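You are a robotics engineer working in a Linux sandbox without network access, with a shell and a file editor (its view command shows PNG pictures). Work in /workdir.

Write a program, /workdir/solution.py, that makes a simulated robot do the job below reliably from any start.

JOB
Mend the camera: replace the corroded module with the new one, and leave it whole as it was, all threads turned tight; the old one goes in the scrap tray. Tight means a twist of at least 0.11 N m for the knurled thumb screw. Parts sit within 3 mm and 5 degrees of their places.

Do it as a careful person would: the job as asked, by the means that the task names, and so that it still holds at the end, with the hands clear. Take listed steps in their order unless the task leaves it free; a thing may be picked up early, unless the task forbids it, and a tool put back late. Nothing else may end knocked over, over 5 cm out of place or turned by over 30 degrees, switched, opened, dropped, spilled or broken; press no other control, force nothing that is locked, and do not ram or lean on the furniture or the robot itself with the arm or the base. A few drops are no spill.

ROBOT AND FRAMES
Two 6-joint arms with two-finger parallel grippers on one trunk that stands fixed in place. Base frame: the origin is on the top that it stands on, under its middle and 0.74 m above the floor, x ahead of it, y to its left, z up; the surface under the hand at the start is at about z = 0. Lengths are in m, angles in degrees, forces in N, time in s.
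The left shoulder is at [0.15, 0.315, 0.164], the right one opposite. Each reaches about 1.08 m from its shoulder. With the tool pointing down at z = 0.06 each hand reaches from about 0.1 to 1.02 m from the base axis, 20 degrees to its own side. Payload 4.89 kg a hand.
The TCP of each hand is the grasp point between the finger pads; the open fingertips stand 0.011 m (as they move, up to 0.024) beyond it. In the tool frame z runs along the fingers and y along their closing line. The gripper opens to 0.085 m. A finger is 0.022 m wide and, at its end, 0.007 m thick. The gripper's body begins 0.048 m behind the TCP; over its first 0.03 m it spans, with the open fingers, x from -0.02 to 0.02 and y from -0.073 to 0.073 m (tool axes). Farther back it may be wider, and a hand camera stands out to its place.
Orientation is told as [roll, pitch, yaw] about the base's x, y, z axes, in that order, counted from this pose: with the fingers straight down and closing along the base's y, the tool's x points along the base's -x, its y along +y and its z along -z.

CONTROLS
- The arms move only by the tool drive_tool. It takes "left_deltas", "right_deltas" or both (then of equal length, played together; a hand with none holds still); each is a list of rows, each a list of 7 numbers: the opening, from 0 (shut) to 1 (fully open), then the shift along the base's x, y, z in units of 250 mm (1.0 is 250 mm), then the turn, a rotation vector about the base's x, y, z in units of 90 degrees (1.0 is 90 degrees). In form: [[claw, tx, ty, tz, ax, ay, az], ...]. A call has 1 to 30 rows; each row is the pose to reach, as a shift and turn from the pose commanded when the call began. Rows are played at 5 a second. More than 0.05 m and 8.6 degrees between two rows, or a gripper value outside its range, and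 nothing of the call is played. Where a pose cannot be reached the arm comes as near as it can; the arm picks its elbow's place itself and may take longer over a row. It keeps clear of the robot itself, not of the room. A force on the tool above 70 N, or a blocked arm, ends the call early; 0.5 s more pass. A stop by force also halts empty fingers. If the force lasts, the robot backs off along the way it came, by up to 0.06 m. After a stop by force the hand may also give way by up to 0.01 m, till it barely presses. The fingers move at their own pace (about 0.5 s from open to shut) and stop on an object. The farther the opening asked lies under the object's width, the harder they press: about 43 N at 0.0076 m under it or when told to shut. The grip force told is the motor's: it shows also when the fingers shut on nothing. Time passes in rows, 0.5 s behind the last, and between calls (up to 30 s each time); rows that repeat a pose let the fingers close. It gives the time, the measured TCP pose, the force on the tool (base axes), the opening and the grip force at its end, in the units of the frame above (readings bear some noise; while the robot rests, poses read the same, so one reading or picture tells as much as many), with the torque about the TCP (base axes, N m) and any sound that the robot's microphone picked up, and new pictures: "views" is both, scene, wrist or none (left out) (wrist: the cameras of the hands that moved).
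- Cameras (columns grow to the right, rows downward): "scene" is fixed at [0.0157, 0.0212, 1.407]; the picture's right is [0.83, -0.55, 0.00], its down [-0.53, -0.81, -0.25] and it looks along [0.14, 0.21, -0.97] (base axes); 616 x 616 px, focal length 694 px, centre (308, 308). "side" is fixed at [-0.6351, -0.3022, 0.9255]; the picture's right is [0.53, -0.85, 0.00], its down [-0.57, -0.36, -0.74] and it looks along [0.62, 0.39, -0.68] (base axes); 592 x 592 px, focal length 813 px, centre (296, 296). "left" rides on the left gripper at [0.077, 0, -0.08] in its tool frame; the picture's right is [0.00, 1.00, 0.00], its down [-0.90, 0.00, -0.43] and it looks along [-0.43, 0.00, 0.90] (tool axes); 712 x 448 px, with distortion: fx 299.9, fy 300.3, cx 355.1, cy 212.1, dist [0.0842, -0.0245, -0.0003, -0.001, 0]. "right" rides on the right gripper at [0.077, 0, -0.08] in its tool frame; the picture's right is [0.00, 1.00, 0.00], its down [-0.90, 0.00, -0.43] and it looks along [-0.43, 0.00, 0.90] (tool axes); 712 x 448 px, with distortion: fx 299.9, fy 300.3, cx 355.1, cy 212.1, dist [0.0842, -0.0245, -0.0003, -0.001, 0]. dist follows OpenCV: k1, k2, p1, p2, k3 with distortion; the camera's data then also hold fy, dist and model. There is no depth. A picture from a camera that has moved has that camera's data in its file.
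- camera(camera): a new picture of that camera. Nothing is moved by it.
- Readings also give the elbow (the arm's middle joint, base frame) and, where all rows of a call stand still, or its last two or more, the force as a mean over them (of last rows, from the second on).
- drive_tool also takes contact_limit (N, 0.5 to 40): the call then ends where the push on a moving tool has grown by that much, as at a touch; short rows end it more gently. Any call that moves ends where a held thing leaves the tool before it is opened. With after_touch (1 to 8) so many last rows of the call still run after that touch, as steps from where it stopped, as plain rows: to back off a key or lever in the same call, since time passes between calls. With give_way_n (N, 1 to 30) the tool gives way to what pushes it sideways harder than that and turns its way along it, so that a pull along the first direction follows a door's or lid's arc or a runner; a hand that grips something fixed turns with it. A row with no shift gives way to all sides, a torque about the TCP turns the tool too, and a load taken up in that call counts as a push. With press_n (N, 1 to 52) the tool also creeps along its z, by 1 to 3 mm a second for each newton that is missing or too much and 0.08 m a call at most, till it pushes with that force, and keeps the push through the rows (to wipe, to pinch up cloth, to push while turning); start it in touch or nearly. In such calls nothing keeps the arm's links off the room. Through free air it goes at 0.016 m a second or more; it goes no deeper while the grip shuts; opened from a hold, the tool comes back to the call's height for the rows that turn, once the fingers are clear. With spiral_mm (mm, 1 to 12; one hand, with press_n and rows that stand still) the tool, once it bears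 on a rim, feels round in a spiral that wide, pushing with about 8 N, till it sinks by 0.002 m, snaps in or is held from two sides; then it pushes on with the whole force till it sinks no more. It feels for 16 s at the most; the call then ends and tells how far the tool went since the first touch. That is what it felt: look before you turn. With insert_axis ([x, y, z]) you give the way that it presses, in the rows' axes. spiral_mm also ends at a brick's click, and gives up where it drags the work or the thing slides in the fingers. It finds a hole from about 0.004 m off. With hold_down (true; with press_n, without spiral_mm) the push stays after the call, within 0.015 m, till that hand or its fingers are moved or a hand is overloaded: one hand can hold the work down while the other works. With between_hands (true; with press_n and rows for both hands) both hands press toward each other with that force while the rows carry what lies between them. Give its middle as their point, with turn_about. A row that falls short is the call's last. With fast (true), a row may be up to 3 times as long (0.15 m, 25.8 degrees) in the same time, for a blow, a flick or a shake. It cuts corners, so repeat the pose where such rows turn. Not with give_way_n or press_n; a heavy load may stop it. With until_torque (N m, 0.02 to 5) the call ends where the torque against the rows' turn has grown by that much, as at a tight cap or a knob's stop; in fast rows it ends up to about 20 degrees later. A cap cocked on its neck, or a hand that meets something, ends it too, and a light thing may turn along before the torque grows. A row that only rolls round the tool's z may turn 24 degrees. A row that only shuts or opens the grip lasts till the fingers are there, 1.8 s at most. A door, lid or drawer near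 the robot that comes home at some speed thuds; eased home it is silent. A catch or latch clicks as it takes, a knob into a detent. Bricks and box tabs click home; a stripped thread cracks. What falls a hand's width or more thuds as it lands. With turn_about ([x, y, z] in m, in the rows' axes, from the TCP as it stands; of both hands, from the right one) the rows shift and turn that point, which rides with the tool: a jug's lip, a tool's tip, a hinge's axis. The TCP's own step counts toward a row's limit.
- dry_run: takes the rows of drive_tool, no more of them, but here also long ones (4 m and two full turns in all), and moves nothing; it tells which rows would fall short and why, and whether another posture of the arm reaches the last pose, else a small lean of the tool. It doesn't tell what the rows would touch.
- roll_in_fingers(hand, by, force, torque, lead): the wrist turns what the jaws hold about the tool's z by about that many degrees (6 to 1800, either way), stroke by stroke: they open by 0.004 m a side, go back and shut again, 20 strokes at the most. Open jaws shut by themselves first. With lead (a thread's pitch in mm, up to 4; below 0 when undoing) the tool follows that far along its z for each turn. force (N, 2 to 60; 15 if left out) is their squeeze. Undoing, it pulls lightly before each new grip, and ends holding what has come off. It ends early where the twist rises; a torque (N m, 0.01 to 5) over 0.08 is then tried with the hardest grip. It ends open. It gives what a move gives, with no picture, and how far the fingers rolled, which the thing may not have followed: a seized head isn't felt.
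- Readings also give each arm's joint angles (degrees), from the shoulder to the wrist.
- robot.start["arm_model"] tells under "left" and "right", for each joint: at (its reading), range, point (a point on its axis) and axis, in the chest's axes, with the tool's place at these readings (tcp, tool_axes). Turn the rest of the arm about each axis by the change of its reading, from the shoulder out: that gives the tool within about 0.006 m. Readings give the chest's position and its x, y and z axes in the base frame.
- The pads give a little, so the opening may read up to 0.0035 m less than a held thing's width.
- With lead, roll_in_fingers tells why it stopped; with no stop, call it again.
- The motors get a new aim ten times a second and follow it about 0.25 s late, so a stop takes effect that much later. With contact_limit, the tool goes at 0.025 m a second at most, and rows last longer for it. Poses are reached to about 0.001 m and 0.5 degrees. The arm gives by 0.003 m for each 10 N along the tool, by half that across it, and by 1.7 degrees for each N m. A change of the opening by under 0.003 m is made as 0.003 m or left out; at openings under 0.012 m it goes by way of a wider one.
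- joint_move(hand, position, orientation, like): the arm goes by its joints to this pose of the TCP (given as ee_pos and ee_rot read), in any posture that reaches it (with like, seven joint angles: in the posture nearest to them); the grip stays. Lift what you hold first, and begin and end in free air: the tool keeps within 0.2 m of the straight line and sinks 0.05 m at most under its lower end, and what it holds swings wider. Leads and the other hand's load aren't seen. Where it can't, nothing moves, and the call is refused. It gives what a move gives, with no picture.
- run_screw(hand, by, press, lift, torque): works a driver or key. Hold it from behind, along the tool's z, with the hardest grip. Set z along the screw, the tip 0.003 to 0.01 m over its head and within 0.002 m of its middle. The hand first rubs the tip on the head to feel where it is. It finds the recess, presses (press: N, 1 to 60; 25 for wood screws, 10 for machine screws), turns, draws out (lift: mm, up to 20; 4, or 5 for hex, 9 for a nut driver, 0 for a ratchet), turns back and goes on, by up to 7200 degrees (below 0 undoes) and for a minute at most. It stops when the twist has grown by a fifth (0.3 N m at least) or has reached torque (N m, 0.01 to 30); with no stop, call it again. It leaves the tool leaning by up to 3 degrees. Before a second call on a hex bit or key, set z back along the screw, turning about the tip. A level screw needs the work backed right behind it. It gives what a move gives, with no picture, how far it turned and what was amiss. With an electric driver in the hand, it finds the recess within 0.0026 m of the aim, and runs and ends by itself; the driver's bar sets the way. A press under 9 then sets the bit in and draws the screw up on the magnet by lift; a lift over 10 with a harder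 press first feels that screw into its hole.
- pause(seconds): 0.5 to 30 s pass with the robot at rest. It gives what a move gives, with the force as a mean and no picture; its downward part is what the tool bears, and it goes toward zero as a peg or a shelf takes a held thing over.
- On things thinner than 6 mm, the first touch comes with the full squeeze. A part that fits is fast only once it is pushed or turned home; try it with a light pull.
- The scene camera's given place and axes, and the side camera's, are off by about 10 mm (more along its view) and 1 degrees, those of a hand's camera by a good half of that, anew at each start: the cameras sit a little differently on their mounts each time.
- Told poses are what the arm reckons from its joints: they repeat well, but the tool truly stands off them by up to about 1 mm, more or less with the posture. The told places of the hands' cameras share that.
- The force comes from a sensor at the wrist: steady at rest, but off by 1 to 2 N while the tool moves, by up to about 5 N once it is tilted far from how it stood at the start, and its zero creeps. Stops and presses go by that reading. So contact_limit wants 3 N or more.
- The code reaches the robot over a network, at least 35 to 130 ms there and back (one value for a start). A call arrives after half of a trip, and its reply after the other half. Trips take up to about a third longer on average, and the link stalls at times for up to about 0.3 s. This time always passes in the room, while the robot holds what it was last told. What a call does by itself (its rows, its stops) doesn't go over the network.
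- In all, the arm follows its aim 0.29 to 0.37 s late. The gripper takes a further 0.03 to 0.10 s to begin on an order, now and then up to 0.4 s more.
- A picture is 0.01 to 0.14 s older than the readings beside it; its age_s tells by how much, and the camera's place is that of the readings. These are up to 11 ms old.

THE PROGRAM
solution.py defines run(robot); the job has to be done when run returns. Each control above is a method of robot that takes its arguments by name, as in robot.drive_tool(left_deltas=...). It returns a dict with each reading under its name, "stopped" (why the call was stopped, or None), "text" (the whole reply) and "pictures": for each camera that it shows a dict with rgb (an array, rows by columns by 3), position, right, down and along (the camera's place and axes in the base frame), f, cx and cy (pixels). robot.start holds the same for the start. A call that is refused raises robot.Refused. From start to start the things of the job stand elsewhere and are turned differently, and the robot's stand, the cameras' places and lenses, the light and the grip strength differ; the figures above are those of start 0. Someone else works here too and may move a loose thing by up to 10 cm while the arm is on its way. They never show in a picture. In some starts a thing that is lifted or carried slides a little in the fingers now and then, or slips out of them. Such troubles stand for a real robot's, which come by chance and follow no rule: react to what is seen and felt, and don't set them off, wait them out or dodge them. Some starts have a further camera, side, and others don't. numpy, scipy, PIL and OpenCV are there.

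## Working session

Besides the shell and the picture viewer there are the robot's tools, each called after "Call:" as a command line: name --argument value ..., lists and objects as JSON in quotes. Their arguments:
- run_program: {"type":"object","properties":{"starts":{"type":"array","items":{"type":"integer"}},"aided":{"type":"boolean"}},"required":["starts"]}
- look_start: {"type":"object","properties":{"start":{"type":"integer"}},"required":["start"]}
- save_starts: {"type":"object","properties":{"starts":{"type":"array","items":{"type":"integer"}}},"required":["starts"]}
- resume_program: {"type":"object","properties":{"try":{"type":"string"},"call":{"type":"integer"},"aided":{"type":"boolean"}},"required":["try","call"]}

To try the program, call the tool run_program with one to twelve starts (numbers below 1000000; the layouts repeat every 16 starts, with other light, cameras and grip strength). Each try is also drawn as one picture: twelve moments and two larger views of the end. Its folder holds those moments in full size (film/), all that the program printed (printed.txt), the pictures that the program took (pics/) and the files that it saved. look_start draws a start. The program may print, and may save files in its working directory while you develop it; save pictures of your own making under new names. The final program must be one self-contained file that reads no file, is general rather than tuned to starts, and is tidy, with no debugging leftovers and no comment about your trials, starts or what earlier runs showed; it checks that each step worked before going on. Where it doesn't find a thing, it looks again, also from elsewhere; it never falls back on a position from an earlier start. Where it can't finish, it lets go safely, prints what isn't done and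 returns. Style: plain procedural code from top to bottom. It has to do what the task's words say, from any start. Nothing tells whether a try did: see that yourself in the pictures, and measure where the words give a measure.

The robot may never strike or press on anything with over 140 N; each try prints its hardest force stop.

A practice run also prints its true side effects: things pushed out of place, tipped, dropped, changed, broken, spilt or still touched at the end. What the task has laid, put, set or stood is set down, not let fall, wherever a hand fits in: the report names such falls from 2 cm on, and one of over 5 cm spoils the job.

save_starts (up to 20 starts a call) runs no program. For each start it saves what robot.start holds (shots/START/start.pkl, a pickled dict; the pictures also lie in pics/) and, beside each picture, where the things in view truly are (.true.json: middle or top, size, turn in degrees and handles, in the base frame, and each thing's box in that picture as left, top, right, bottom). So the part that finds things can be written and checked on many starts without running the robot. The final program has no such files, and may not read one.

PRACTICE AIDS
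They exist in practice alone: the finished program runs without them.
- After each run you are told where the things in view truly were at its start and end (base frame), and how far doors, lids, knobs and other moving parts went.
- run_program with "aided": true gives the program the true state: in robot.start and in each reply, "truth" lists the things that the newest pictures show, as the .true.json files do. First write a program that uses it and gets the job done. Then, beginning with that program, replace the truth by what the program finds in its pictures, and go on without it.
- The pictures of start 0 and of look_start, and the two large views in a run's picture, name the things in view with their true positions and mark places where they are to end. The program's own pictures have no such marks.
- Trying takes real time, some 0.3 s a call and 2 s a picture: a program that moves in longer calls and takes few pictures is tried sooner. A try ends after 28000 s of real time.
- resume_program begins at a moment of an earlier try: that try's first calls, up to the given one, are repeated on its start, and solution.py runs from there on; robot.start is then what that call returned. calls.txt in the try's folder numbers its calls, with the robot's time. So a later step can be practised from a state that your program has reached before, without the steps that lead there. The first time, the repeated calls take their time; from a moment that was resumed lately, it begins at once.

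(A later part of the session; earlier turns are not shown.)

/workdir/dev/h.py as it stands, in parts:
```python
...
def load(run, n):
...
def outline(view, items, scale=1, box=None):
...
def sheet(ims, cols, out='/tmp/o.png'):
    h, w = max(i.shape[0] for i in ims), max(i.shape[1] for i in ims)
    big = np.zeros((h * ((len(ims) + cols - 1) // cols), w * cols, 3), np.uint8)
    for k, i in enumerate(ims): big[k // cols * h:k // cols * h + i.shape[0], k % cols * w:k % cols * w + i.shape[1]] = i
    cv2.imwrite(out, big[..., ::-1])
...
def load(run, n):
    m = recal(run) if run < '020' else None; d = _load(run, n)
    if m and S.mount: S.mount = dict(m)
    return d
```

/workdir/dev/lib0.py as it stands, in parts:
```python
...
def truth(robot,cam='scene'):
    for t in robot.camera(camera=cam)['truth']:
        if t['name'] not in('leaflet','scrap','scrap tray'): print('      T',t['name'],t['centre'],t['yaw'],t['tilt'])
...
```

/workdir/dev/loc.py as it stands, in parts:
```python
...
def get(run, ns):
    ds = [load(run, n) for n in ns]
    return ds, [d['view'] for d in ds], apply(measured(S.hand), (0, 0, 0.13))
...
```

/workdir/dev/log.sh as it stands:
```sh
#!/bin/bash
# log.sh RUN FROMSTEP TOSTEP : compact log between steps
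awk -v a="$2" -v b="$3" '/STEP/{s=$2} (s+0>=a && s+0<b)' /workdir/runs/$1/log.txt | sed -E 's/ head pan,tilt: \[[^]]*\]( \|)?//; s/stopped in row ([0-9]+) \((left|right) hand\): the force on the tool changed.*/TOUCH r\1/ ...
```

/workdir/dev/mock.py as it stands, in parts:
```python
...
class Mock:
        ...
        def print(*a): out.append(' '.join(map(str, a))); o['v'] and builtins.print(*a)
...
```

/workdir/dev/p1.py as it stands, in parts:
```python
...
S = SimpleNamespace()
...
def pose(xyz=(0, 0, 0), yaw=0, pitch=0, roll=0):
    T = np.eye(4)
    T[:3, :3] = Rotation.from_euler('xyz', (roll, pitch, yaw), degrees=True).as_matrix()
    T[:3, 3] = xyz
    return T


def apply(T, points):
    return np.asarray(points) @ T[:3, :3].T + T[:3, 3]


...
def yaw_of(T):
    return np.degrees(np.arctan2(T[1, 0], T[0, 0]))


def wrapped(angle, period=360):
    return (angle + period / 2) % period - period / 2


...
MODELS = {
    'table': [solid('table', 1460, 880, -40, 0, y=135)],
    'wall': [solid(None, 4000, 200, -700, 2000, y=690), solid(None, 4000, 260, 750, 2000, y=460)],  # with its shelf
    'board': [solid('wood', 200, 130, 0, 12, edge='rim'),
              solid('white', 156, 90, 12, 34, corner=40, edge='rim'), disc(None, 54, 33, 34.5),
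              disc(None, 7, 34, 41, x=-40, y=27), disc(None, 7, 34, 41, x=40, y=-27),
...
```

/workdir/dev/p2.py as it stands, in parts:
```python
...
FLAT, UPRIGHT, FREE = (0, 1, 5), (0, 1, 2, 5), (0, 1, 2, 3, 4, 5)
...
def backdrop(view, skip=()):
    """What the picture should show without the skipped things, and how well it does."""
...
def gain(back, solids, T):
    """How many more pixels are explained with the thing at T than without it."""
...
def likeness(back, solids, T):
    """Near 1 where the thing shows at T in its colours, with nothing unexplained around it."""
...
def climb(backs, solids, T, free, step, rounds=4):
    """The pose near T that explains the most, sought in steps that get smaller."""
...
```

```bash
cd /workdir; head -30 runs/021_start47/log.txt | cut -c1-200 | grep -v "^   c"; cat > /tmp/a.py <<'E'
exec(open('/workdir/dev/h.py').read())
ims=[]
for n in (1,2,3):
    d=load('021_start47',n); v=d['view']
    st=pickle.load(open('/workdir/runs/021_start47/s01.pkl','rb'))[0]
    S.things=st['things']; S.mount=st['mount']
    b=backdrop(v)
    ims.append(outline(v,[(MODELS['table'],S.things['table'],(255,255,0)),(MODELS['wall'],S.things['table'],(255,0,0))]))
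    ims.append(np.dstack([(b.strange*255).astype(np.uint8),(b.known*80).astype(np.uint8),(b.hidden*120).astype(np.uint8)]))
sheet(ims,2)
E
python3 /tmp/a.py
```

```text
  c5 pic v001 right ['survey_board', 'look_at']
  c7 pic v002 right ['survey_board', 'look_at']
  c10 pic v003 right ['survey_board', 'look_at']
  CAL 3 share 0.94 [  35.  -151.3    0. ] z([0. 0. 1.]) y90.0 [array([-7.37,  4.11,  6.6 ]), array([-0.2 , -0.02, -0.15])] err [ 3.  -1.3 -0.5] truth [0.032, -0.15, 0.062] yaw 90.0 tilt 0 0.1s
  FIT tray like 0.96 [208.1 -19.5   0. ] z([0. 0. 1.]) y63.0 moved [0. 0. 0.] [0. 0. 0.] err [ 2.1  0.5 -0. ] truth None yaw 63.0 tilt None
  FIT tray like 0.79 [207.5 -20.8   0. ] z([0. 0. 1.]) y62.1 moved [ 0.  -0.3  0. ] [0. 0. 0.] err [ 1.5 -0.8  0. ] truth None yaw 63.0 tilt None
  FIT tray like 0.95 [208.9 -20.    0. ] z([0. 0. 1.]) y62.8 moved [-0.3  0.   0. ] [0. 0. 0.] err [ 2.9 -0.  -0. ] truth None yaw 63.0 tilt None
  FIT new module like 0.54 [-57.1  95.9  21. ] z([0. 0. 1.]) y-132.7 moved [1.  0.8 0. ] [0.  0.  4.6] err [ 5.9 -5.1  6. ] truth [-0.063, 0.101, 0.015] yaw 125.0 tilt 90
  TABLE 0.7s 
     tray [208.1 -19.5   0. ] z([0. 0. 1.]) y63.0 err [ 2.1  0.5 -0. ] truth None yaw 63.0 tilt None
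  c12 pic v004 right ['survey_board', 'look_at']
  c14 pic v005 right ['survey_board', 'look_at']
  c17 pic v006 right ['survey_board', 'look_at']
  c19 pic v007 right ['survey_board', 'look_at']
  CAL 7 share 0.90 [  34.5 -151.     0. ] z([0. 0. 1.]) y89.9 [array([-5.63,  2.27,  5.61]), array([-0.48, -0.26, -0.09])] err [ 2.5 -1.  -0.5] truth [0.032, -0.15, 0.062] yaw 90.0 tilt 0 0.3s
  FIT tray like 0.96 [209.1 -20.7   0. ] z([0. 0. 1.]) y62.8 moved [ 0.  -0.3  0. ] [0.  0.  0.7] err [ 3.1 -0.7 -0. ] truth None yaw 63.0 tilt None
  FIT tray like 0.79 [208.2 -21.9   0. ] z([0. 0. 1.]) y61.9 moved [0. 0. 0.] [0.  0.  0.4] err [ 2.2 -1.9 -0. ] truth None yaw 63.0 tilt None
  FIT tray like 0.96 [209.9 -20.    0. ] z([0. 0. 1.]) y62.4 moved [0. 0. 0.] [0. 0. 0.] err [ 3.9  0.  -0. ] truth None yaw 63.0 tilt None
```

View /tmp/o.png

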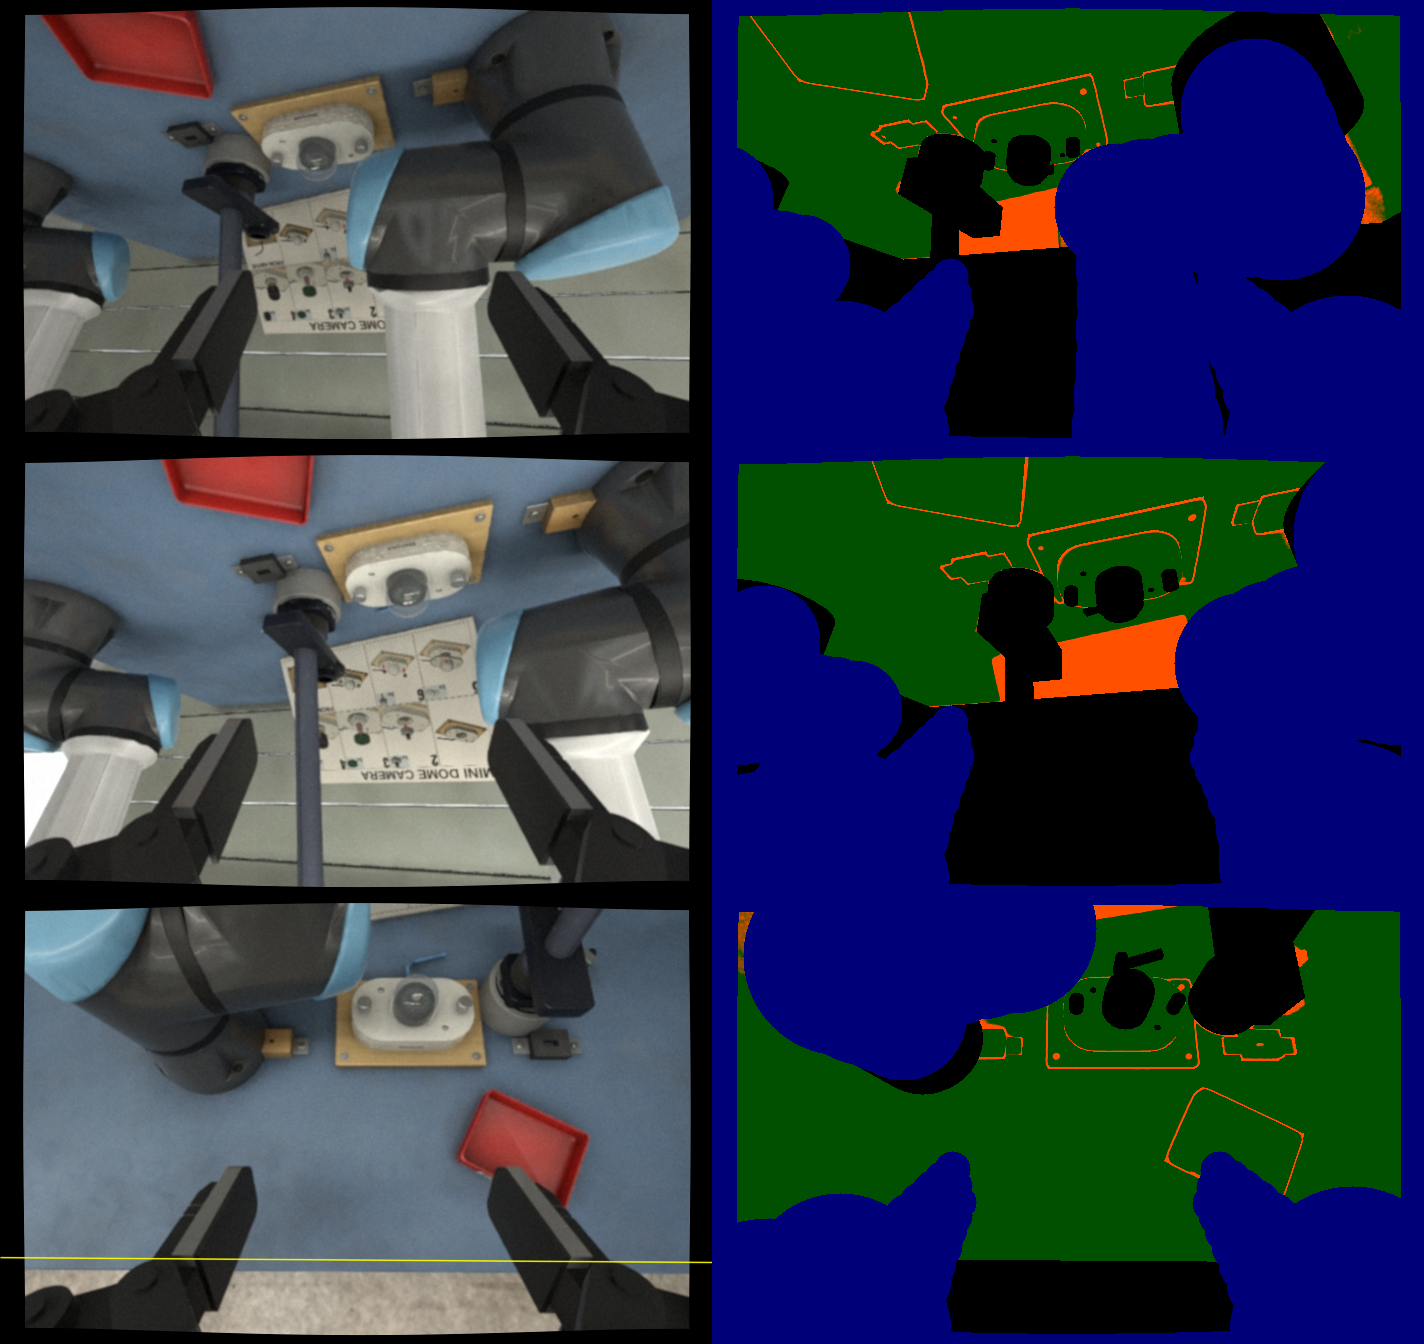

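```bash
cd /workdir; cat > /tmp/a.py <<'E'
exec(open('/workdir/dev/h.py').read())
import os
for run in sorted(os.listdir('/workdir/runs')):
    if run<'020': continue
    views=[];truth=None
    for n in range(1,9):
        d=load(run,n)
        if 'survey_board' not in d['who']: break
        views.append(d['view']); truth=truth or d['T'].get('leaflet')
    st=pickle.load(open('/workdir/runs/%s/s01.pkl'%run,'rb'))[0]
    S.things={k:v for k,v in st['things'].items() if k not in('leaflet',)}; S.mount=st['mount']
    B=S.things['board']; solids=MODELS['leaflet']
    out=[]
    for vs in (views[:3],views):
        t=time.time()
        backs=[backdrop(v) for v in vs]
        starts=[B@pose((x,y,0),turn) for x in (-.15,0,.15) for y in (.25,.35) for turn in (-20,0,20)]
        starts=sorted(starts,key=lambda T:-sum(gain(b,solids,T) for b in backs))[:3]
        g,T=max((climb(backs,solids,T,FLAT,0.04,5) for T in starts),key=lambda r:r[0])
        out.append('g %6d like %.2f err %s %5.1f %.1fs'%(g,max(likeness(b,solids,T) for b in backs),np.round((T[:2,3]-truth['centre'][:2])*1000),wrapped(yaw_of(T)-truth['yaw'],180),time.time()-t))
    old=st['things'].get('leaflet')
    print(run[4:],np.round(apply(inv(B),truth['centre'])[:2]*1000),round(wrapped(truth['yaw']-yaw_of(B),180)),'|',' | '.join(out),'| old',None if old is None else np.round((old[:2,3]-truth['centre'][:2])*1000))
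E
OMP_NUM_THREADS=1 python3 /tmp/a.py
```

```text
start16 [-34. 327.] 7 | g  81829 like 0.71 err [ 2. -0.]   0.1 0.2s | g 115664 like 0.72 err [ 2. -3.]  -0.4 0.4s | old [2. 0.]
start17 [ 16. 314.] 1 | g  90574 like 0.78 err [2. 2.]   0.7 0.2s | g 152631 like 0.75 err [-1.  7.]   0.2 0.5s | old [1. 4.]
start19 [-113.  259.] -4 | g 110864 like 0.79 err [ 2. -1.]   0.8 0.2s | g 179341 like 0.79 err [ 4. -2.]   0.9 0.5s | old [0. 1.]Traceback (most recent call last):
  File "/tmp/a.py", line 10, in <module>
    st=pickle.load(open('/workdir/runs/%s/s01.pkl'%run,'rb'))[0]
                   ~~~~^^^^^^^^^^^^^^^^^^^^^^^^^^^^^^^^^^^^^
FileNotFoundError: [Errno 2] No such file or directory: '/workdir/runs/020_start20/s01.pkl'
```

```bash
cd /workdir; sed -i "s/    if run<'020': continue/    if run<'020' or not os.path.exists('\/workdir\/runs\/%s\/s01.pkl'%run): continue/" /tmp/a.py; OMP_NUM_THREADS=1 python3 /tmp/a.py | tail -n +4
```

```text
start22 [-165.  290.] 0 | g  65905 like 0.60 err [6. 2.]  -0.1 0.3s | g  95932 like 0.60 err [6. 2.]  -0.1 0.8s | old [3. 3.]
start23 [ 77. 339.] -3 | g  62394 like 0.68 err [-1.  1.]  -0.2 0.3s | g  95819 like 0.68 err [0. 2.]   0.3 0.7s | old [-0.  1.]
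start24 [  8. 359.] -16 | g  61401 like 0.69 err [3. 2.]  -0.8 0.3s | g  98221 like 0.68 err [3. 4.]  -0.2 0.8s | old [3. 2.]
start26 [-131.  259.] -9 | g  96862 like 0.80 err [3. 2.]   0.9 0.3s | g 219545 like 0.80 err [3. 2.]   0.9 1.1s | old [1. 3.]
start27 [-165.  258.] 17 | g  89580 like 0.60 err [ 1. -2.]   0.0 0.3s | g 123639 like 0.58 err [ 4. -3.]  -0.5 0.7s | old [ 1. -3.]
start28 [-90. 350.] 6 | g  63805 like 0.59 err [ 3. -0.]  -0.2 0.3s | g  75258 like 0.59 err [ 3. -0.]  -0.1 0.6s | old [ 4. -0.]
start29 [-26. 277.] 8 | g  90305 like 0.68 err [3. 0.]   0.8 0.2s | g 158424 like 0.68 err [ 3. -2.]   0.8 0.7s | old [3. 0.]
start31 [ 89. 302.] 11 | g  30773 like 0.72 err [-2.  1.]   0.4 0.3s | g  89539 like 0.70 err [-3. -4.]   0.5 0.9s | old [0. 1.]
start32 [-37. 325.] 7 | g  94387 like 0.67 err [ 1. -4.]  -0.2 0.3s | g 140708 like 0.67 err [ 3. -6.]  -0.2 0.5s | old [ 3. -4.]
start33 [ 15. 313.] 1 | g  81941 like 0.91 err [3. 4.]   0.6 0.3s | g 127573 like 0.91 err [0. 7.]   0.2 0.8s | old [2. 5.]
start34 [-114.  236.] 20 | g 123453 like 0.61 err [4. 1.]   0.5 0.3s | g 200491 like 0.62 err [4. 1.]   0.0 0.6s | old [3. 1.]
start35 [-113.  257.] -4 | g 115773 like 0.92 err [3. 3.]   0.2 0.3s | g 204783 like 0.93 err [5. 2.]   0.2 0.7s | old [4. 2.]
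start36 [  8. 336.] -5 | g  53125 like 0.55 err [4. 1.]   0.1 0.2s | g  81924 like 0.55 err [6. 1.]   0.7 0.5s | old [4. 3.]
start37 [-40. 333.] 1 | g  66777 like 0.69 err [3. 1.]   0.6 0.2s | g  96782 like 0.67 err [5. 1.]   0.6 0.4s | old [ 6. -1.]
start39 [ 78. 338.] -3 | g  69912 like 0.68 err [-1.  2.]  -0.3 0.2s | g 107385 like 0.68 err [1. 3.]  -0.3 0.4s | old [-2.  4.]
start41 [-51. 296.] -4 | g  92433 like 0.77 err [3. 1.]  -0.5 0.2s | g 156913 like 0.78 err [4. 2.]   0.0 0.4s | old [2. 3.]
start42 [-133.  259.] -9 | g 101621 like 0.80 err [4. 0.]   0.8 0.2s | g 163010 like 0.80 err [4. 0.]   0.8 0.5s | old [1. 2.]
start43 [-166.  258.] 17 | g  89699 like 0.60 err [ 1. -5.]   0.1 0.2s | g 127848 like 0.60 err [ 3. -3.]   0.0 0.4s | old [ 2. -4.]
start45 [-26. 276.] 8 | g  85740 like 0.75 err [ 3. -0.]   0.6 0.2s | g 146707 like 0.69 err [ 3. -3.]   0.6 0.4s | old [3. 0.]
start47 [ 89. 305.] 11 | g  12776 like 0.00 err [-0.  3.]  -0.4 0.2s | g  27038 like 0.00 err [-0.  1.]  -2.5 0.3s | old None
```

```bash
cd /workdir; for s in 32 33 34 35 36 37 39 41 42 43 45; do echo -n "$s: "; awk '/PLAN/{if($0~/seat/) printf "\n     %s %s %s: ", $2,$3,$5} /EASED/{printf "%s ", $2} /PRESSED/{printf "P%s ", $2}' runs/021_start$s/log.txt | tr -d "\n(',)" | sed -E 's/ +/ /g; s/seat//g'; echo; done | cut -c1-330; dev/log.sh 021_start32 11 12 170 | tail -32
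```

```text
32:  new module left: new module left: 4.6 ring  lean: -0.3 shroud  lean: 0.3 cover  lean: 0.3 P0.4 
33:  new module right: new module right: new module right: 5.3 ring  lean: -0.1 shroud  lean: 5.4 5.8 5.7 0.2 cover  lean: -0.1 P0.4 
34:  new module left: new module left: 5.3 ring  lean: 0.3 shroud  lean: -0.1 cover  lean: 0.2 P-0.2 
35:  new module right: new module right: new module right: 5.0 ring  lean: 0.2 shroud  lean: 0.4 cover  lean: -0.3 P-0.2 
36:  new module right: new module right: new module right: 6.3 6.1 6.1 6.1 5.6 4.8 ring  lean: 0.5 shroud  lean: 4.9 6.2 6.0 5.5 0.3 cover  lean: 0.0 P-0.1 
37:  new module right: new module right: 5.6 5.4 new module right: 6.3 6.1 6.1 6.3 6.1 6.0 6.3 5.9 6.1 6.1 5.9 5.8 5.8 5.9 6.0 5.7 6.0 5.8 5.8 new module right: 5.4 new module right: 6.3 6.0 6.1 6.1 6.3 6.4 6.1 6.1 5.9 6.1 6.1 5.8 5.7 5.9 5.8 5.8 5.8 5.7 5.5 new module right: 4.7 ring  lean: -0.5 shroud  lean: 0.4 cover  lean: 0
39:  new module right: new module right: new module right: 4.9 ring  lean: -0.2 shroud  lean: 0.0 cover  lean: 4.1 P3.9 cover  lean: cover  lean: 0.3 P-0.1 
41:  new module right: new module right: 5.6 6.1 5.6 6.0 5.5 ring  lean: -0.1 shroud  lean: 0.1 cover  lean: 2.8 P-0.1 
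42:  new module right: new module right: new module right: new module right: new module right: new module right: 5.4 ring  lean: -0.1 shroud  lean: 0.3 cover  lean: 0.2 P-0.6 
43:  new module left: new module left: new module left: new module left: 5.9 6.0 5.9 5.9 6.3 5.9 5.7 6.0 6.0 6.0 6.0 5.8 5.8 5.6 5.7 5.6 5.7 5.8 5.7 new module left: 5.2 ring  lean: 0.2 shroud  lean: 0.1 cover  lean: 0.7 P-0.6 
45:  new module left: new module left: 4.5 ring  lean: -0.7 shroud  lean: 0.2 cover  lean: -0.3 P-0.1 
  STEP 11 call 208
Done: fit the ring
   c209 463 l look_again>look_at>go 5 [0.248,0.1463,0.1597] [-20.0,0.0,30.2] F [-0.9,-1.1,-1.0] Tz 0.05 w 0.0853 
  c210 pic v031 left ['look_again','look_at']
  FIT shroud like 0.71 [2.783e+02 9.440e+01 1.000e-01] z([0. 0. 1.]) y180.0 moved [ 1.7 -1.1  0. ] [0. 0. 0.] err [ 2.3 -1.6  0.1] truth [0.276,0.096,0.018] yaw -180.0 ti
  PLAN ('shroud','seat') left lean 0 w 0.05 seat board xy [-0. -0. 28.] 0.2s
   c211 465 l bring>go 7 [0.2779,0.0944,0.0921] [-0.1,-0.1,-0.2] F [-0.8,0.0,0.5] Tz 0.01 w 0.0664 
  c212 pic v032 left ['attempt','bring']
  FIT shroud like 0.91 [2.78e+02 9.51e+01 1.00e-01] z([0. 0. 1.]) y180.0 moved [-0.3  0.6  0. ] [0. 0. 0.] err [ 2.  -0.9  0.1] truth [0.276,0.096,0.018] yaw -180.0 tilt 
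   c213 467 l shift_part>pick>straight 3 [0.2776,0.0951,0.0547] [0.1,0.1,-0.1] F [-1.1,0.1,0.3] Tz 0.0 w 0.0664 
   c214 469 l shift_part>pick>straight 9 [0.2776,0.095,0.0323] [0.0,0.1,-0.1] F [0.5,-0.1,0.4] Tz 0.0 w 0.0664 
   c215 471 l shift_part>pick>set_fingers 3 [0.2775,0.095,0.0324] [0.0,0.1,-0.2] F [0.1,0.2,0.1] Tz 0.0 w 0.0499 
   c216 473 l pick>shift 8 [0.2774,0.095,0.0462] [0.0,0.1,-0.2] F [-0.7,-0.4,-0.7] Tz 0.0 w 0.0499 
   c217 475 l shift_part>pick>straight 5 [0.2781,0.0956,0.1145] [0.0,0.1,-0.1] F [-0.8,-0.6,-0.2] Tz -0.02 w 0.0499 
   c218 477 l shift_part>carry_to>go 10 [0.1538,0.198,0.1139] [0.0,0.0,44.5] F [-0.6,-1.0,0.1] Tz 0.0 w 0.0499 
  c219 pic v033 left ['bring','shift_part']
  HOLD shroud True [-1.6 -1.6  0.5] [-0.1  0.1  0. ] was err [ 1.2  0.4 -0.4] now err [-0.4 -1.2  0.1] truth [0.153,0.198,0.1] yaw -135.0 tilt 0 own yaw -135.3
   c220 479 l shift_part>carry_to>go 2 [0.1551,0.1999,0.1138] [0.0,0.0,45.0] F [-0.1,-0.4,0.1] Tz -0.02 w 0.0499 
   c221 481 l lower>shift 9 [0.1552,0.1999,0.0756] [0.0,0.0,45.0] F [-0.4,-0.3,0.2] Tz 0.0 w 0.0499 
   c222 484 l lower>shift 13 [0.1552,0.1996,0.0601] [0.0,0.0,45.0] F [-0.6,-0.1,0.6] Tz -0.01 w 0.0499 TOUCH r10
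  EASED 0.3
   c223 485 l put_in_seat>let_go>set_fingers 3 [0.1552,0.1996,0.0601] [0.0,0.0,45.0] F [-0.6,0.0,0.4] Tz 0.0 w 0.0589 
   c224 487 l put_in_seat>draw_back>straight 5 [0.1545,0.1999,0.1202] [0.0,0.0,45.0] F [-0.2,-0.2,-0.2] Tz -0.02 w 0.0589 
  c225 pic v034 left ['bring','shift_part']
  FIT shroud like 0.87 [155.6 198.7  28. ] z([0. 0. 1.]) y-135.0 moved [ 1.5 -0.2  0. ] [0. 0. 0.] err [ 1.6 -1.3  0. ] truth [0.154,0.2,0.046] yaw -135.0 tilt 0
```

```bash
cd /workdir; F='s/put_in_seat>//; s/shift_part>//; s/\] \[[^]]*\] F/] F/'; dev/log.sh 021_start33 11 12 170 | sed -E "$F" | tail -27;  dev/log.sh 021_start36 11 12 170 | sed -E "$F" | tail -34
```

```text
   c233 481 r lower>shift 9 [0.2255,-0.2706,0.0754] F [-0.2,-0.2,-0.4] Tz 0.02 w 0.05 
   c234 483 r lower>shift 13 [0.2252,-0.2707,0.0658] F [-0.3,-0.1,0.2] Tz 0.01 w 0.05 TOUCH r7
   c235 484 r ease_in>shift 2 [0.2253,-0.2707,0.0659] F [0.0,0.0,0.2] Tz 0.01 w 0.05 
   c236 485 r ease_in>shift 6 [0.2252,-0.2706,0.0656] F [-0.3,0.3,0.0] Tz 0.01 w 0.05 TOUCH r4
  EASED 5.4
   c237 486 r shift 2 [0.2254,-0.2705,0.0689] F [-0.5,0.1,-0.7] Tz 0.01 w 0.05 
   c238 487 r straight 2 [0.2258,-0.2705,0.0687] F [-3.2,2.1,0.3] Tz 0.0 w 0.05 
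   c239 488 r lower>shift 10 [0.2257,-0.2705,0.066] F [-0.2,0.2,0.3] Tz 0.01 w 0.05 TOUCH r4
   c240 489 r ease_in>shift 2 [0.2259,-0.2705,0.0661] F [-3.1,2.0,1.4] Tz 0.01 w 0.05 
   c241 491 r ease_in>shift 6 [0.2258,-0.2705,0.066] F [-0.7,-0.3,0.3] Tz 0.0 w 0.05 TOUCH r3
  EASED 5.8
   c242 492 r shift 2 [0.226,-0.2706,0.068] F [-3.5,1.8,-2.2] Tz -0.01 w 0.05 
   c243 493 r straight 2 [0.2258,-0.2697,0.0688] F [-2.6,-0.3,-1.1] Tz 0.01 w 0.05 
   c244 494 r lower>shift 10 [0.2262,-0.2697,0.066] F [-0.3,-0.3,-0.2] Tz 0.0 w 0.05 TOUCH r4
   c245 495 r ease_in>shift 2 [0.2262,-0.2699,0.066] F [-3.5,1.0,0.7] Tz 0.0 w 0.05 
   c246 496 r ease_in>shift 6 [0.2262,-0.2697,0.0659] F [-0.8,-0.3,-0.2] Tz 0.02 w 0.05 TOUCH r3
  EASED 5.7
   c247 497 r shift 2 [0.2263,-0.2701,0.0683] F [-3.4,0.7,-2.1] Tz -0.01 w 0.05 
   c248 498 r straight 2 [0.2251,-0.2695,0.069] F [-0.4,-0.1,-0.6] Tz 0.0 w 0.05 
   c249 500 r lower>shift 10 [0.2251,-0.2696,0.0646] F [0.2,0.3,0.6] Tz 0.01 w 0.05 TOUCH r5
   c250 501 r ease_in>shift 2 [0.2251,-0.2696,0.0646] F [0.4,0.2,0.3] Tz 0.0 w 0.05 
   c251 503 r ease_in>shift 5 [0.2247,-0.2696,0.0604] F [-0.4,-0.3,0.6] Tz 0.02 w 0.05 TOUCH r5
  EASED 0.2
   c252 504 r let_go>set_fingers 3 [0.2246,-0.2696,0.0604] F [-0.5,-0.1,0.4] Tz 0.01 w 0.0588 
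   c253 506 r draw_back>straight 5 [0.2245,-0.2698,0.1204] F [0.4,0.0,-0.9] Tz 0.0 w 0.0588 
  c254 pic v038 right ['bring','shift_part']
  FIT shroud like 0.88 [ 225.8 -269.5   28. ] z([0. 0. 1.]) y-45.0 moved [0.7 0.3 0. ] [0. 0. 0.] err [0.8 0.5 0. ] truth [0.225,-0.27,0.046] yaw -45.0 tilt 0
  HOLD shroud True [-0.2  0.2 -0.2] [0.1 0.1 0. ] was err [-0.4  0.8  0.2] now err [-0.6  1.  -0. ] truth [0.225,-0.271,0.1] yaw -45.0 tilt 0 own yaw -44.9
   c269 584 r carry_to>go 2 [0.2258,-0.2698,0.114] F [-0.4,0.2,-0.6] Tz -0.01 w 0.05 
   c270 587 r lower>shift 9 [0.2256,-0.27,0.0798] F [0.2,-1.2,-0.3] Tz 0.01 w 0.05 TOUCH r9
   c271 588 r ease_in>shift 2 [0.2258,-0.2701,0.0801] F [0.4,-1.2,-0.1] Tz 0.02 w 0.05 
   c272 591 r ease_in>shift 13 [0.2249,-0.2701,0.0652] F [-0.9,0.3,-1.2] Tz -0.03 w 0.05 TOUCH r11
   c273 592 r ease_in>shift 2 [0.2252,-0.2701,0.0657] F [-4.6,1.8,1.2] Tz -0.03 w 0.05 
   c274 593 r ease_in>shift 5 [0.2248,-0.2701,0.0651] F [-1.6,0.4,-0.6] Tz -0.02 w 0.05 TOUCH r3
  EASED 4.9
   c275 594 r shift 2 [0.2255,-0.2709,0.0684] F [-0.3,0.4,-0.3] Tz -0.02 w 0.05 
   c276 595 r straight 2 [0.2261,-0.2702,0.0681] F [-5.4,-0.5,0.7] Tz 0.01 w 0.05 
   c277 597 r lower>shift 9 [0.2261,-0.2701,0.0665] F [-3.3,-1.8,0.8] Tz -0.05 w 0.05 TOUCH r4
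   c278 598 r ease_in>shift 2 [0.2258,-0.2705,0.0665] F [-1.3,1.4,0.3] Tz -0.05 w 0.05 
   c279 599 r ease_in>shift 6 [0.2257,-0.2705,0.0664] F [0.2,-0.3,0.0] Tz -0.04 w 0.05 TOUCH r3
  EASED 6.2
   c280 600 r shift 2 [0.226,-0.2708,0.0682] F [-4.3,0.9,-2.1] Tz -0.06 w 0.05 
   c281 602 r straight 2 [0.2264,-0.2694,0.069] F [-4.3,-1.2,0.4] Tz 0.0 w 0.05 
   c282 603 r lower>shift 10 [0.2259,-0.2692,0.0662] F [-0.1,-0.7,-0.3] Tz 0.01 w 0.05 TOUCH r4
   c283 604 r ease_in>shift 2 [0.226,-0.2691,0.0663] F [-2.7,-1.7,0.6] Tz -0.01 w 0.05 
   c284 605 r ease_in>shift 6 [0.2259,-0.2692,0.0662] F [0.1,-0.7,-0.1] Tz -0.01 w 0.05 TOUCH r3
  EASED 6.0
   c285 606 r shift 2 [0.2263,-0.2695,0.0683] F [-4.0,-1.0,-1.7] Tz 0.02 w 0.05 
   c286 608 r straight 2 [0.2261,-0.2695,0.0691] F [-1.3,0.7,-0.8] Tz -0.01 w 0.05 
   c287 609 r lower>shift 10 [0.2258,-0.2696,0.0657] F [0.3,0.4,1.3] Tz 0.0 w 0.05 TOUCH r4
   c288 610 r ease_in>shift 2 [0.2259,-0.2696,0.0657] F [0.5,0.4,1.1] Tz 0.0 w 0.05 
   c289 612 r ease_in>shift 6 [0.2258,-0.2696,0.0657] F [-0.3,0.5,0.7] Tz 0.0 w 0.05 TOUCH r3
  EASED 5.5
   c290 613 r shift 2 [0.2259,-0.2693,0.0688] F [0.2,-0.1,-0.1] Tz -0.03 w 0.05 
   c291 614 r straight 2 [0.2248,-0.2698,0.0687] F [-0.2,0.0,-0.2] Tz -0.02 w 0.05 
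   c292 616 r lower>shift 10 [0.2246,-0.2698,0.0605] F [0.7,0.1,0.4] Tz -0.01 w 0.05 TOUCH r7
  EASED 0.3
   c293 618 r let_go>set_fingers 3 [0.2246,-0.2698,0.0605] F [0.8,-0.1,0.2] Tz -0.01 w 0.0588 
   c294 619 r draw_back>straight 5 [0.2239,-0.2698,0.1206] F [0.5,0.1,0.4] Tz -0.02 w 0.0588 
  c295 pic v041 right ['bring','shift_part']
  FIT shroud like 0.87 [ 225.8 -269.4   28. ] z([0. 0. 1.]) y-45.0 moved [1.  0.4 0. ] [0. 0. 0.] err [0.8 0.6 0. ] truth [0.225,-0.27,0.046] yaw -45.0 tilt 0
```

```bash
cd /workdir; F='s/put_in_seat>//; s/shift_part>//; s/\] \[[^]]*\] F/] F/'; for s in 37 33 42; do echo == $s; dev/log.sh 021_start$s 9 10 200 | sed -E "$F" | grep -B3 -A1 "plug_in" | grep -v "^--" | cut -c1-150; done | head -90
```

```text
== 37
   c190 418 r ease_in>shift 2 [0.2621,-0.3044,0.0677] F [4.1,2.7,0.3] Tz 0.0 w 0.03 
   c191 419 r ease_in>shift 6 [0.2622,-0.3043,0.0676] F [0.5,0.7,0.7] Tz 0.0 w 0.03 TOUCH r3
  EASED 5.4
   c192 421 r plug_in>shift 18 [0.2622,-0.3042,0.0676] F [1.5,2.9,2.9] Tz -0.01 w 0.03 TOUCH r8
   c193 424 r plug_in>shift 9 [0.2623,-0.3038,0.0668] F [-6.0,3.1,34.9] Tz -0.05 w 0.03 
   c194 425 r plug_in>shift 2 [0.2624,-0.3039,0.0668] F [-5.0,3.5,24.5] Tz -0.04 w 0.03 
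   c195 426 r plug_in>shift 2 [0.2621,-0.3041,0.0668] F [1.8,2.1,7.5] Tz 0.0 w 0.03 
   c196 427 r plug_in>shift 2 [0.2621,-0.3043,0.0677] F [2.0,3.5,1.0] Tz -0.01 w 0.03 
   c197 430 r plug_in>shift 18 [0.2621,-0.3036,0.0657] F [2.8,4.2,1.4] Tz 0.0 w 0.03 TOUCH r12
   c198 433 r plug_in>shift 12 [0.2624,-0.3036,0.062] F [-5.8,6.5,39.4] Tz 0.0 w 0.03 
   c199 434 r plug_in>shift 2 [0.2625,-0.3037,0.062] F [-1.2,6.7,24.0] Tz -0.01 w 0.03 
   c200 435 r plug_in>shift 2 [0.2624,-0.3038,0.0621] F [3.5,6.7,8.3] Tz 0.02 w 0.03 
   c201 436 r plug_in>shift 2 [0.2624,-0.3038,0.0622] F [4.9,3.9,-0.2] Tz 0.01 w 0.03 
   c202 437 r plug_in>shift 2 [0.262,-0.3037,0.0635] F [4.7,3.9,0.4] Tz 0.0 w 0.03 
   c203 438 r plug_in>shift 2 [0.2614,-0.3047,0.0654] F [0.1,0.4,-0.1] Tz -0.01 w 0.03 
Mishap: the new module does not go into its seat
   c346 632 r ease_in>shift 2 [0.2618,-0.3049,0.067] F [0.2,-0.1,0.6] Tz -0.01 w 0.03 
   c347 633 r ease_in>shift 6 [0.2618,-0.3049,0.0669] F [0.0,0.1,1.3] Tz -0.01 w 0.03 TOUCH r3
  EASED 5.4
   c348 636 r plug_in>shift 18 [0.2619,-0.3048,0.067] F [-0.1,-0.2,2.8] Tz 0.0 w 0.03 TOUCH r8
   c349 638 r plug_in>shift 9 [0.2619,-0.3045,0.0666] F [-10.6,0.0,36.3] Tz -0.01 w 0.03 
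   c350 639 r plug_in>shift 2 [0.2619,-0.3045,0.0666] F [-6.8,-0.1,24.3] Tz 0.01 w 0.03 
   c351 640 r plug_in>shift 2 [0.2618,-0.3046,0.0666] F [-1.8,-0.4,8.4] Tz 0.01 w 0.03 
   c352 641 r plug_in>shift 2 [0.2617,-0.3047,0.0683] F [0.3,0.2,0.6] Tz -0.01 w 0.03 
   c353 644 r plug_in>shift 18 [0.262,-0.3043,0.0659] F [0.7,0.2,2.3] Tz -0.01 w 0.03 TOUCH r11
   c354 647 r plug_in>shift 12 [0.2621,-0.3046,0.0639] F [-10.5,3.7,39.5] Tz 0.0 w 0.03 
   c355 648 r plug_in>shift 2 [0.2621,-0.3046,0.0639] F [-5.6,3.5,25.5] Tz 0.03 w 0.03 
   c356 649 r plug_in>shift 2 [0.2621,-0.3047,0.0639] F [-2.2,3.9,13.7] Tz 0.02 w 0.03 
   c357 650 r plug_in>shift 2 [0.2622,-0.3049,0.0648] F [2.0,2.9,0.4] Tz -0.01 w 0.03 
Mishap: the new module does not go into its seat
   c476 801 r ease_in>shift 2 [0.2633,-0.3062,0.067] F [0.1,0.1,1.8] Tz -0.01 w 0.03 
   c477 802 r ease_in>shift 6 [0.2633,-0.3061,0.067] F [0.0,-0.2,3.0] Tz -0.02 w 0.03 TOUCH r3
  EASED 5.5
   c478 804 r plug_in>shift 18 [0.2634,-0.3061,0.0669] F [0.6,0.1,2.5] Tz -0.03 w 0.03 TOUCH r8
   c479 806 r plug_in>shift 9 [0.2634,-0.3061,0.0659] F [-8.8,0.1,33.0] Tz -0.04 w 0.03 
   c480 808 r plug_in>shift 2 [0.2635,-0.3061,0.0659] F [-3.5,3.7,20.3] Tz -0.06 w 0.03 
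   c481 808 r plug_in>shift 2 [0.2634,-0.3067,0.0657] F [-0.5,-0.2,4.7] Tz -0.02 w 0.03 
   c482 810 r plug_in>shift 2 [0.2632,-0.3066,0.0667] F [0.1,0.3,0.4] Tz -0.03 w 0.03 
   c483 814 r plug_in>shift 18 [0.2639,-0.3063,0.0574] F [-0.6,1.4,3.0] Tz -0.02 w 0.03 TOUCH r17
   c484 814 r plug_in>shift 2 [0.2631,-0.3059,0.0594] F [0.7,0.6,0.5] Tz -0.03 w 0.03 
   c485 816 r plug_in>shift 2 [0.2629,-0.306,0.0605] F [0.3,1.0,0.4] Tz -0.02 w 0.03 
   c486 817 r plug_in>shift 2 [0.263,-0.3061,0.0612] F [1.1,0.3,0.9] Tz -0.04 w 0.03 
   c487 818 r plug_in>shift 2 [0.2629,-0.306,0.063] F [0.8,0.4,0.7] Tz -0.04 w 0.03 
   c488 819 r plug_in>shift 2 [0.2628,-0.306,0.0638] F [0.8,0.3,0.4] Tz -0.04 w 0.03 
   c489 820 r plug_in>shift 2 [0.2629,-0.306,0.0648] F [1.2,0.8,0.1] Tz -0.04 w 0.03 
Mishap: the new module does not go into its seat
   c514 865 r ease_in>shift 2 [0.2619,-0.305,0.0659] F [0.0,-0.1,1.2] Tz -0.01 w 0.03 
   c515 866 r ease_in>shift 5 [0.2619,-0.305,0.0658] F [-0.2,0.0,1.7] Tz -0.02 w 0.03 TOUCH r3
  EASED 4.7
   c516 869 r plug_in>shift 18 [0.2621,-0.3048,0.0655] F [0.0,0.4,2.1] Tz -0.01 w 0.03 TOUCH r8
   c517 871 r plug_in>shift 9 [0.2618,-0.3042,0.0606] F [-6.3,3.2,22.2] Tz -0.05 w 0.03 heard: snap
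   c518 872 r plug_in>shift 2 [0.2616,-0.3042,0.0606] F [-1.5,4.4,7.8] Tz -0.03 w 0.03 
   c519 873 r plug_in>shift 2 [0.2615,-0.3043,0.0606] F [1.7,4.5,-1.9] Tz -0.02 w 0.03 
   c520 875 r let_go>set_fingers 3 [0.2615,-0.3043,0.0606] F [0.2,1.0,1.8] Tz -0.01 w 0.0387 
== 33
   c195 421 r ease_in>shift 2 [0.2268,-0.269,0.0668] F [-0.5,-0.4,-0.3] Tz 0.03 w 0.03 
   c196 423 r ease_in>shift 6 [0.2269,-0.269,0.0668] F [-0.7,-0.2,0.9] Tz 0.03 w 0.03 TOUCH r4
  EASED 5.3
   c197 425 r plug_in>shift 18 [0.2265,-0.2685,0.0659] F [-1.7,1.1,0.1] Tz 0.05 w 0.03 TOUCH r8
   c198 427 r plug_in>shift 9 [0.2267,-0.2686,0.0617] F [-7.2,-0.8,22.2] Tz 0.03 w 0.03 heard: snap
   c199 428 r plug_in>shift 2 [0.2266,-0.2686,0.0617] F [-2.4,-0.8,9.8] Tz 0.01 w 0.03 
   c200 429 r plug_in>shift 2 [0.2265,-0.2688,0.0617] F [1.7,0.9,-7.1] Tz 0.04 w 0.03 
   c201 431 r let_go>set_fingers 3 [0.2265,-0.2688,0.0617] F [-0.3,0.1,-0.2] Tz 0.03 w 0.0389 
== 42
   c249 545 r ease_in>shift 2 [0.2258,-0.2699,0.067] F [1.7,1.6,0.7] Tz 0.04 w 0.03 
   c250 546 r ease_in>shift 6 [0.226,-0.2698,0.0667] F [-0.2,0.3,0.9] Tz 0.03 w 0.03 TOUCH r3
  EASED 5.4
   c251 549 r plug_in>shift 18 [0.2259,-0.2698,0.061] F [3.9,2.0,-0.6] Tz -0.02 w 0.03 heard: snap | TOUCH r10
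   c252 550 r plug_in>shift 2 [0.2258,-0.2699,0.061] F [4.2,2.4,-2.8] Tz 0.01 w 0.03 
   c253 552 r let_go>set_fingers 3 [0.2259,-0.2699,0.061] F [-0.8,0.0,0.6] Tz 0.02 w 0.0379 
```

```bash
cd /workdir; grep -l "spiral" dev/*.py bak/*.py; grep -h -i "since the first touch\|spiral" runs/*/printed.txt runs/*/log.txt 2>/dev/null | cut -c1-330 | head -24
```

```text
dev/mock.py
bak/p3.py
   c232 512 r attempt>bring>put_in_seat 3 [0.2357, -0.2806, 0.0487] [0.1, -64.6, 136.1] F [1.2, 1.6, -1.3] Tz 0.31 w 0.0299 the right tool went since the first touch: [0.0015, -0.0015, -0.016] | heard: snap | stopped in row 3 (right hand): it sank and bears again, or is held from two sides; the commanded pose is now the measured
   c234 522 r attempt>bring>put_in_seat 3 [0.236, -0.2812, 0.049] [-2.3, -66.5, 138.5] F [-4.2, 6.4, -17.9] Tz 0.29 w 0.0299 the right tool went since the first touch: [0.0005, -0.0009, -0.0052] | heard: snap | stopped in row 3 (right hand): the force on the tool passed its limit at 94 N (the readings are from after the stop); t
   c236 532 r attempt>bring>put_in_seat 3 [0.2366, -0.282, 0.051] [-4.0, -67.9, 140.3] F [1.9, 0.0, -4.8] Tz 0.29 w 0.0299 the right tool went since the first touch: [0.0006, -0.0008, -0.0022] | stopped in row 3 (right hand): the force on the tool passed its limit at 81 N (the readings are from after the stop); the commanded pos
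   c270 610 r attempt>bring>put_in_seat 3 [0.2433, -0.2875, 0.0529] [0.2, -58.5, 136.8] F [1.5, 1.9, 9.2] Tz 0.23 w 0.0299 the right tool went since the first touch: [0.0109, -0.0083, -0.0147]
   c272 627 r attempt>bring>put_in_seat 3 [0.2439, -0.2881, 0.05] [0.1, -67.7, 136.5] F [0.9, 2.2, 1.6] Tz 0.27 w 0.0299 the right tool went since the first touch: [0.0005, -0.0004, -0.003] | stopped in row 3 (right hand): it sank and bears again, or is held from two sides; the commanded pose is now the measured one
   c274 648 r attempt>bring>put_in_seat 3 [0.2458, -0.2874, 0.0503] [0.0, -67.9, 140.3] F [-1.9, 3.7, 18.4] Tz 0.09 w 0.0299 the right tool went since the first touch: [0.002, 0.0006, 0.0004]
   c190 434 r attempt>bring>put_in_seat 3 [0.2704, -0.3155, 0.0503] [0.0, -49.8, 135.0] F [0.7, 0.3, 1.3] Tz 0.08 w 0.03 the right tool went since the first touch: [0.0024, -0.0021, -0.0171] | heard: snap | stopped in row 3 (right hand): it sank and bears again, or is held from two sides; the commanded pose is now the measured o
   c192 448 r attempt>bring>put_in_seat 3 [0.2717, -0.3164, 0.0496] [0.3, -55.4, 135.9] F [0.2, 1.3, 0.6] Tz 0.09 w 0.03 the right tool went since the first touch: [0.0017, -0.0012, -0.006] | heard: snap | stopped in row 3 (right hand): it sank and bears again, or is held from two sides; the commanded pose is now the measured on
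   c194 462 r attempt>bring>put_in_seat 3 [0.2728, -0.3174, 0.0483] [0.3, -61.5, 135.4] F [0.4, 1.1, 1.4] Tz 0.1 w 0.03 the right tool went since the first touch: [0.0011, -0.0013, -0.0057] | stopped in row 3 (right hand): it sank and bears again, or is held from two sides; the commanded pose is now the measured one
   c226 538 r attempt>bring>put_in_seat 3 [0.2745, -0.3188, 0.05] [0.0, -54.1, 136.3] F [1.1, 1.1, 0.7] Tz 0.09 w 0.03 the right tool went since the first touch: [0.0047, -0.005, -0.0197] | stopped in row 3 (right hand): it sank and bears again, or is held from two sides; the commanded pose is now the measured one
   c228 556 r attempt>bring>put_in_seat 3 [0.2749, -0.3198, 0.0482] [-0.2, -63.1, 135.1] F [0.7, 1.4, 0.7] Tz 0.17 w 0.03 the right tool went since the first touch: [0.0004, -0.0009, -0.0018] | stopped in row 3 (right hand): it sank and bears again, or is held from two sides; the commanded pose is now the measured one
   c230 566 r attempt>bring>put_in_seat 3 [0.2748, -0.3198, 0.0478] [-0.4, -66.6, 135.1] F [0.5, 1.0, 0.8] Tz 0.16 w 0.03 the right tool went since the first touch: [0.0002, -0.0002, -0.0005] | stopped in row 3 (right hand): it sank and bears again, or is held from two sides; the commanded pose is now the measured one
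   c259 642 r attempt>bring>put_in_seat 3 [0.2734, -0.3173, 0.0506] [-0.2, -53.0, 137.1] F [2.8, -2.1, 8.0] Tz 0.08 w 0.03 the right tool went since the first touch: [0.0045, -0.0033, -0.0197]
   c261 664 r attempt>bring>put_in_seat 3 [0.2745, -0.3197, 0.0484] [0.2, -62.2, 135.3] F [1.1, 1.9, 0.1] Tz 0.11 w 0.03 the right tool went since the first touch: [0.0024, -0.0029, -0.0025] | stopped in row 3 (right hand): it sank and bears again, or is held from two sides; the commanded pose is now the measured one
   c263 674 r attempt>bring>put_in_seat 3 [0.2754, -0.3191, 0.0476] [-0.1, -66.2, 136.8] F [0.1, 1.2, -0.9] Tz 0.13 w 0.03 the right tool went since the first touch: [0.0008, 0.0004, -0.0005] | stopped in row 3 (right hand): the force on the tool passed its limit at 86 N (the readings are from after the stop); the commanded pose
   c362 633 l bring>put_in_seat>feel_round 3 [0.1553, 0.2003, 0.0663] [0.5, 0.7, 179.8] F [-0.7, -0.5, -1.1] Tz 0.03 w 0.0562 the left tool went since the first touch: [-0.0001, 0.0012, -0.0014] | stopped in row 3 (left hand): the force on the tool passed its limit at 70 N (the readings are from after the stop)
   c198 449 r bring>put_in_seat>feel_round 3 [0.1902, -0.2325, 0.0763] [-1.2, 6.7, 45.8] F [0.7, 0.1, -0.2] Tz 0.04 w 0.03 the right tool went since the first touch: [-0.0012, 0.0017, -0.004] | stopped in row 3 (right hand): it sank and bears again, or is held from two sides
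   c255 547 r bring>put_in_seat>feel_round 3 [0.1886, -0.2355, 0.0619] [0.3, 0.2, -134.9] F [-1.7, 0.3, 4.2] Tz 0.01 w 0.0502 the right tool went since the first touch: [-0.0017, -0.0009, -0.0161] | stopped in row 3 (right hand): it sank and bears again, or is held from two sides
   c221 506 r bring>put_in_seat>feel_round 3 [0.2238, -0.2703, 0.0726] [0.0, 0.4, 165.0] F [-0.8, -0.1, 1.0] Tz 0.01 w 0.038 the right tool went since the first touch: [-0.0012, 0.0, -0.0165] | stopped in row 3 (right hand): it sank and bears again, or is held from two sides
   c255 570 r bring>put_in_seat>feel_round 3 [0.2273, -0.2719, 0.0676] [-0.2, -1.3, 150.9] F [-1.2, 0.7, 1.2] Tz -0.06 w 0.056 the right tool went since the first touch: [0.0011, -0.0014, -0.0017] | stopped in row 3 (right hand): it sank and bears again, or is held from two sides
```

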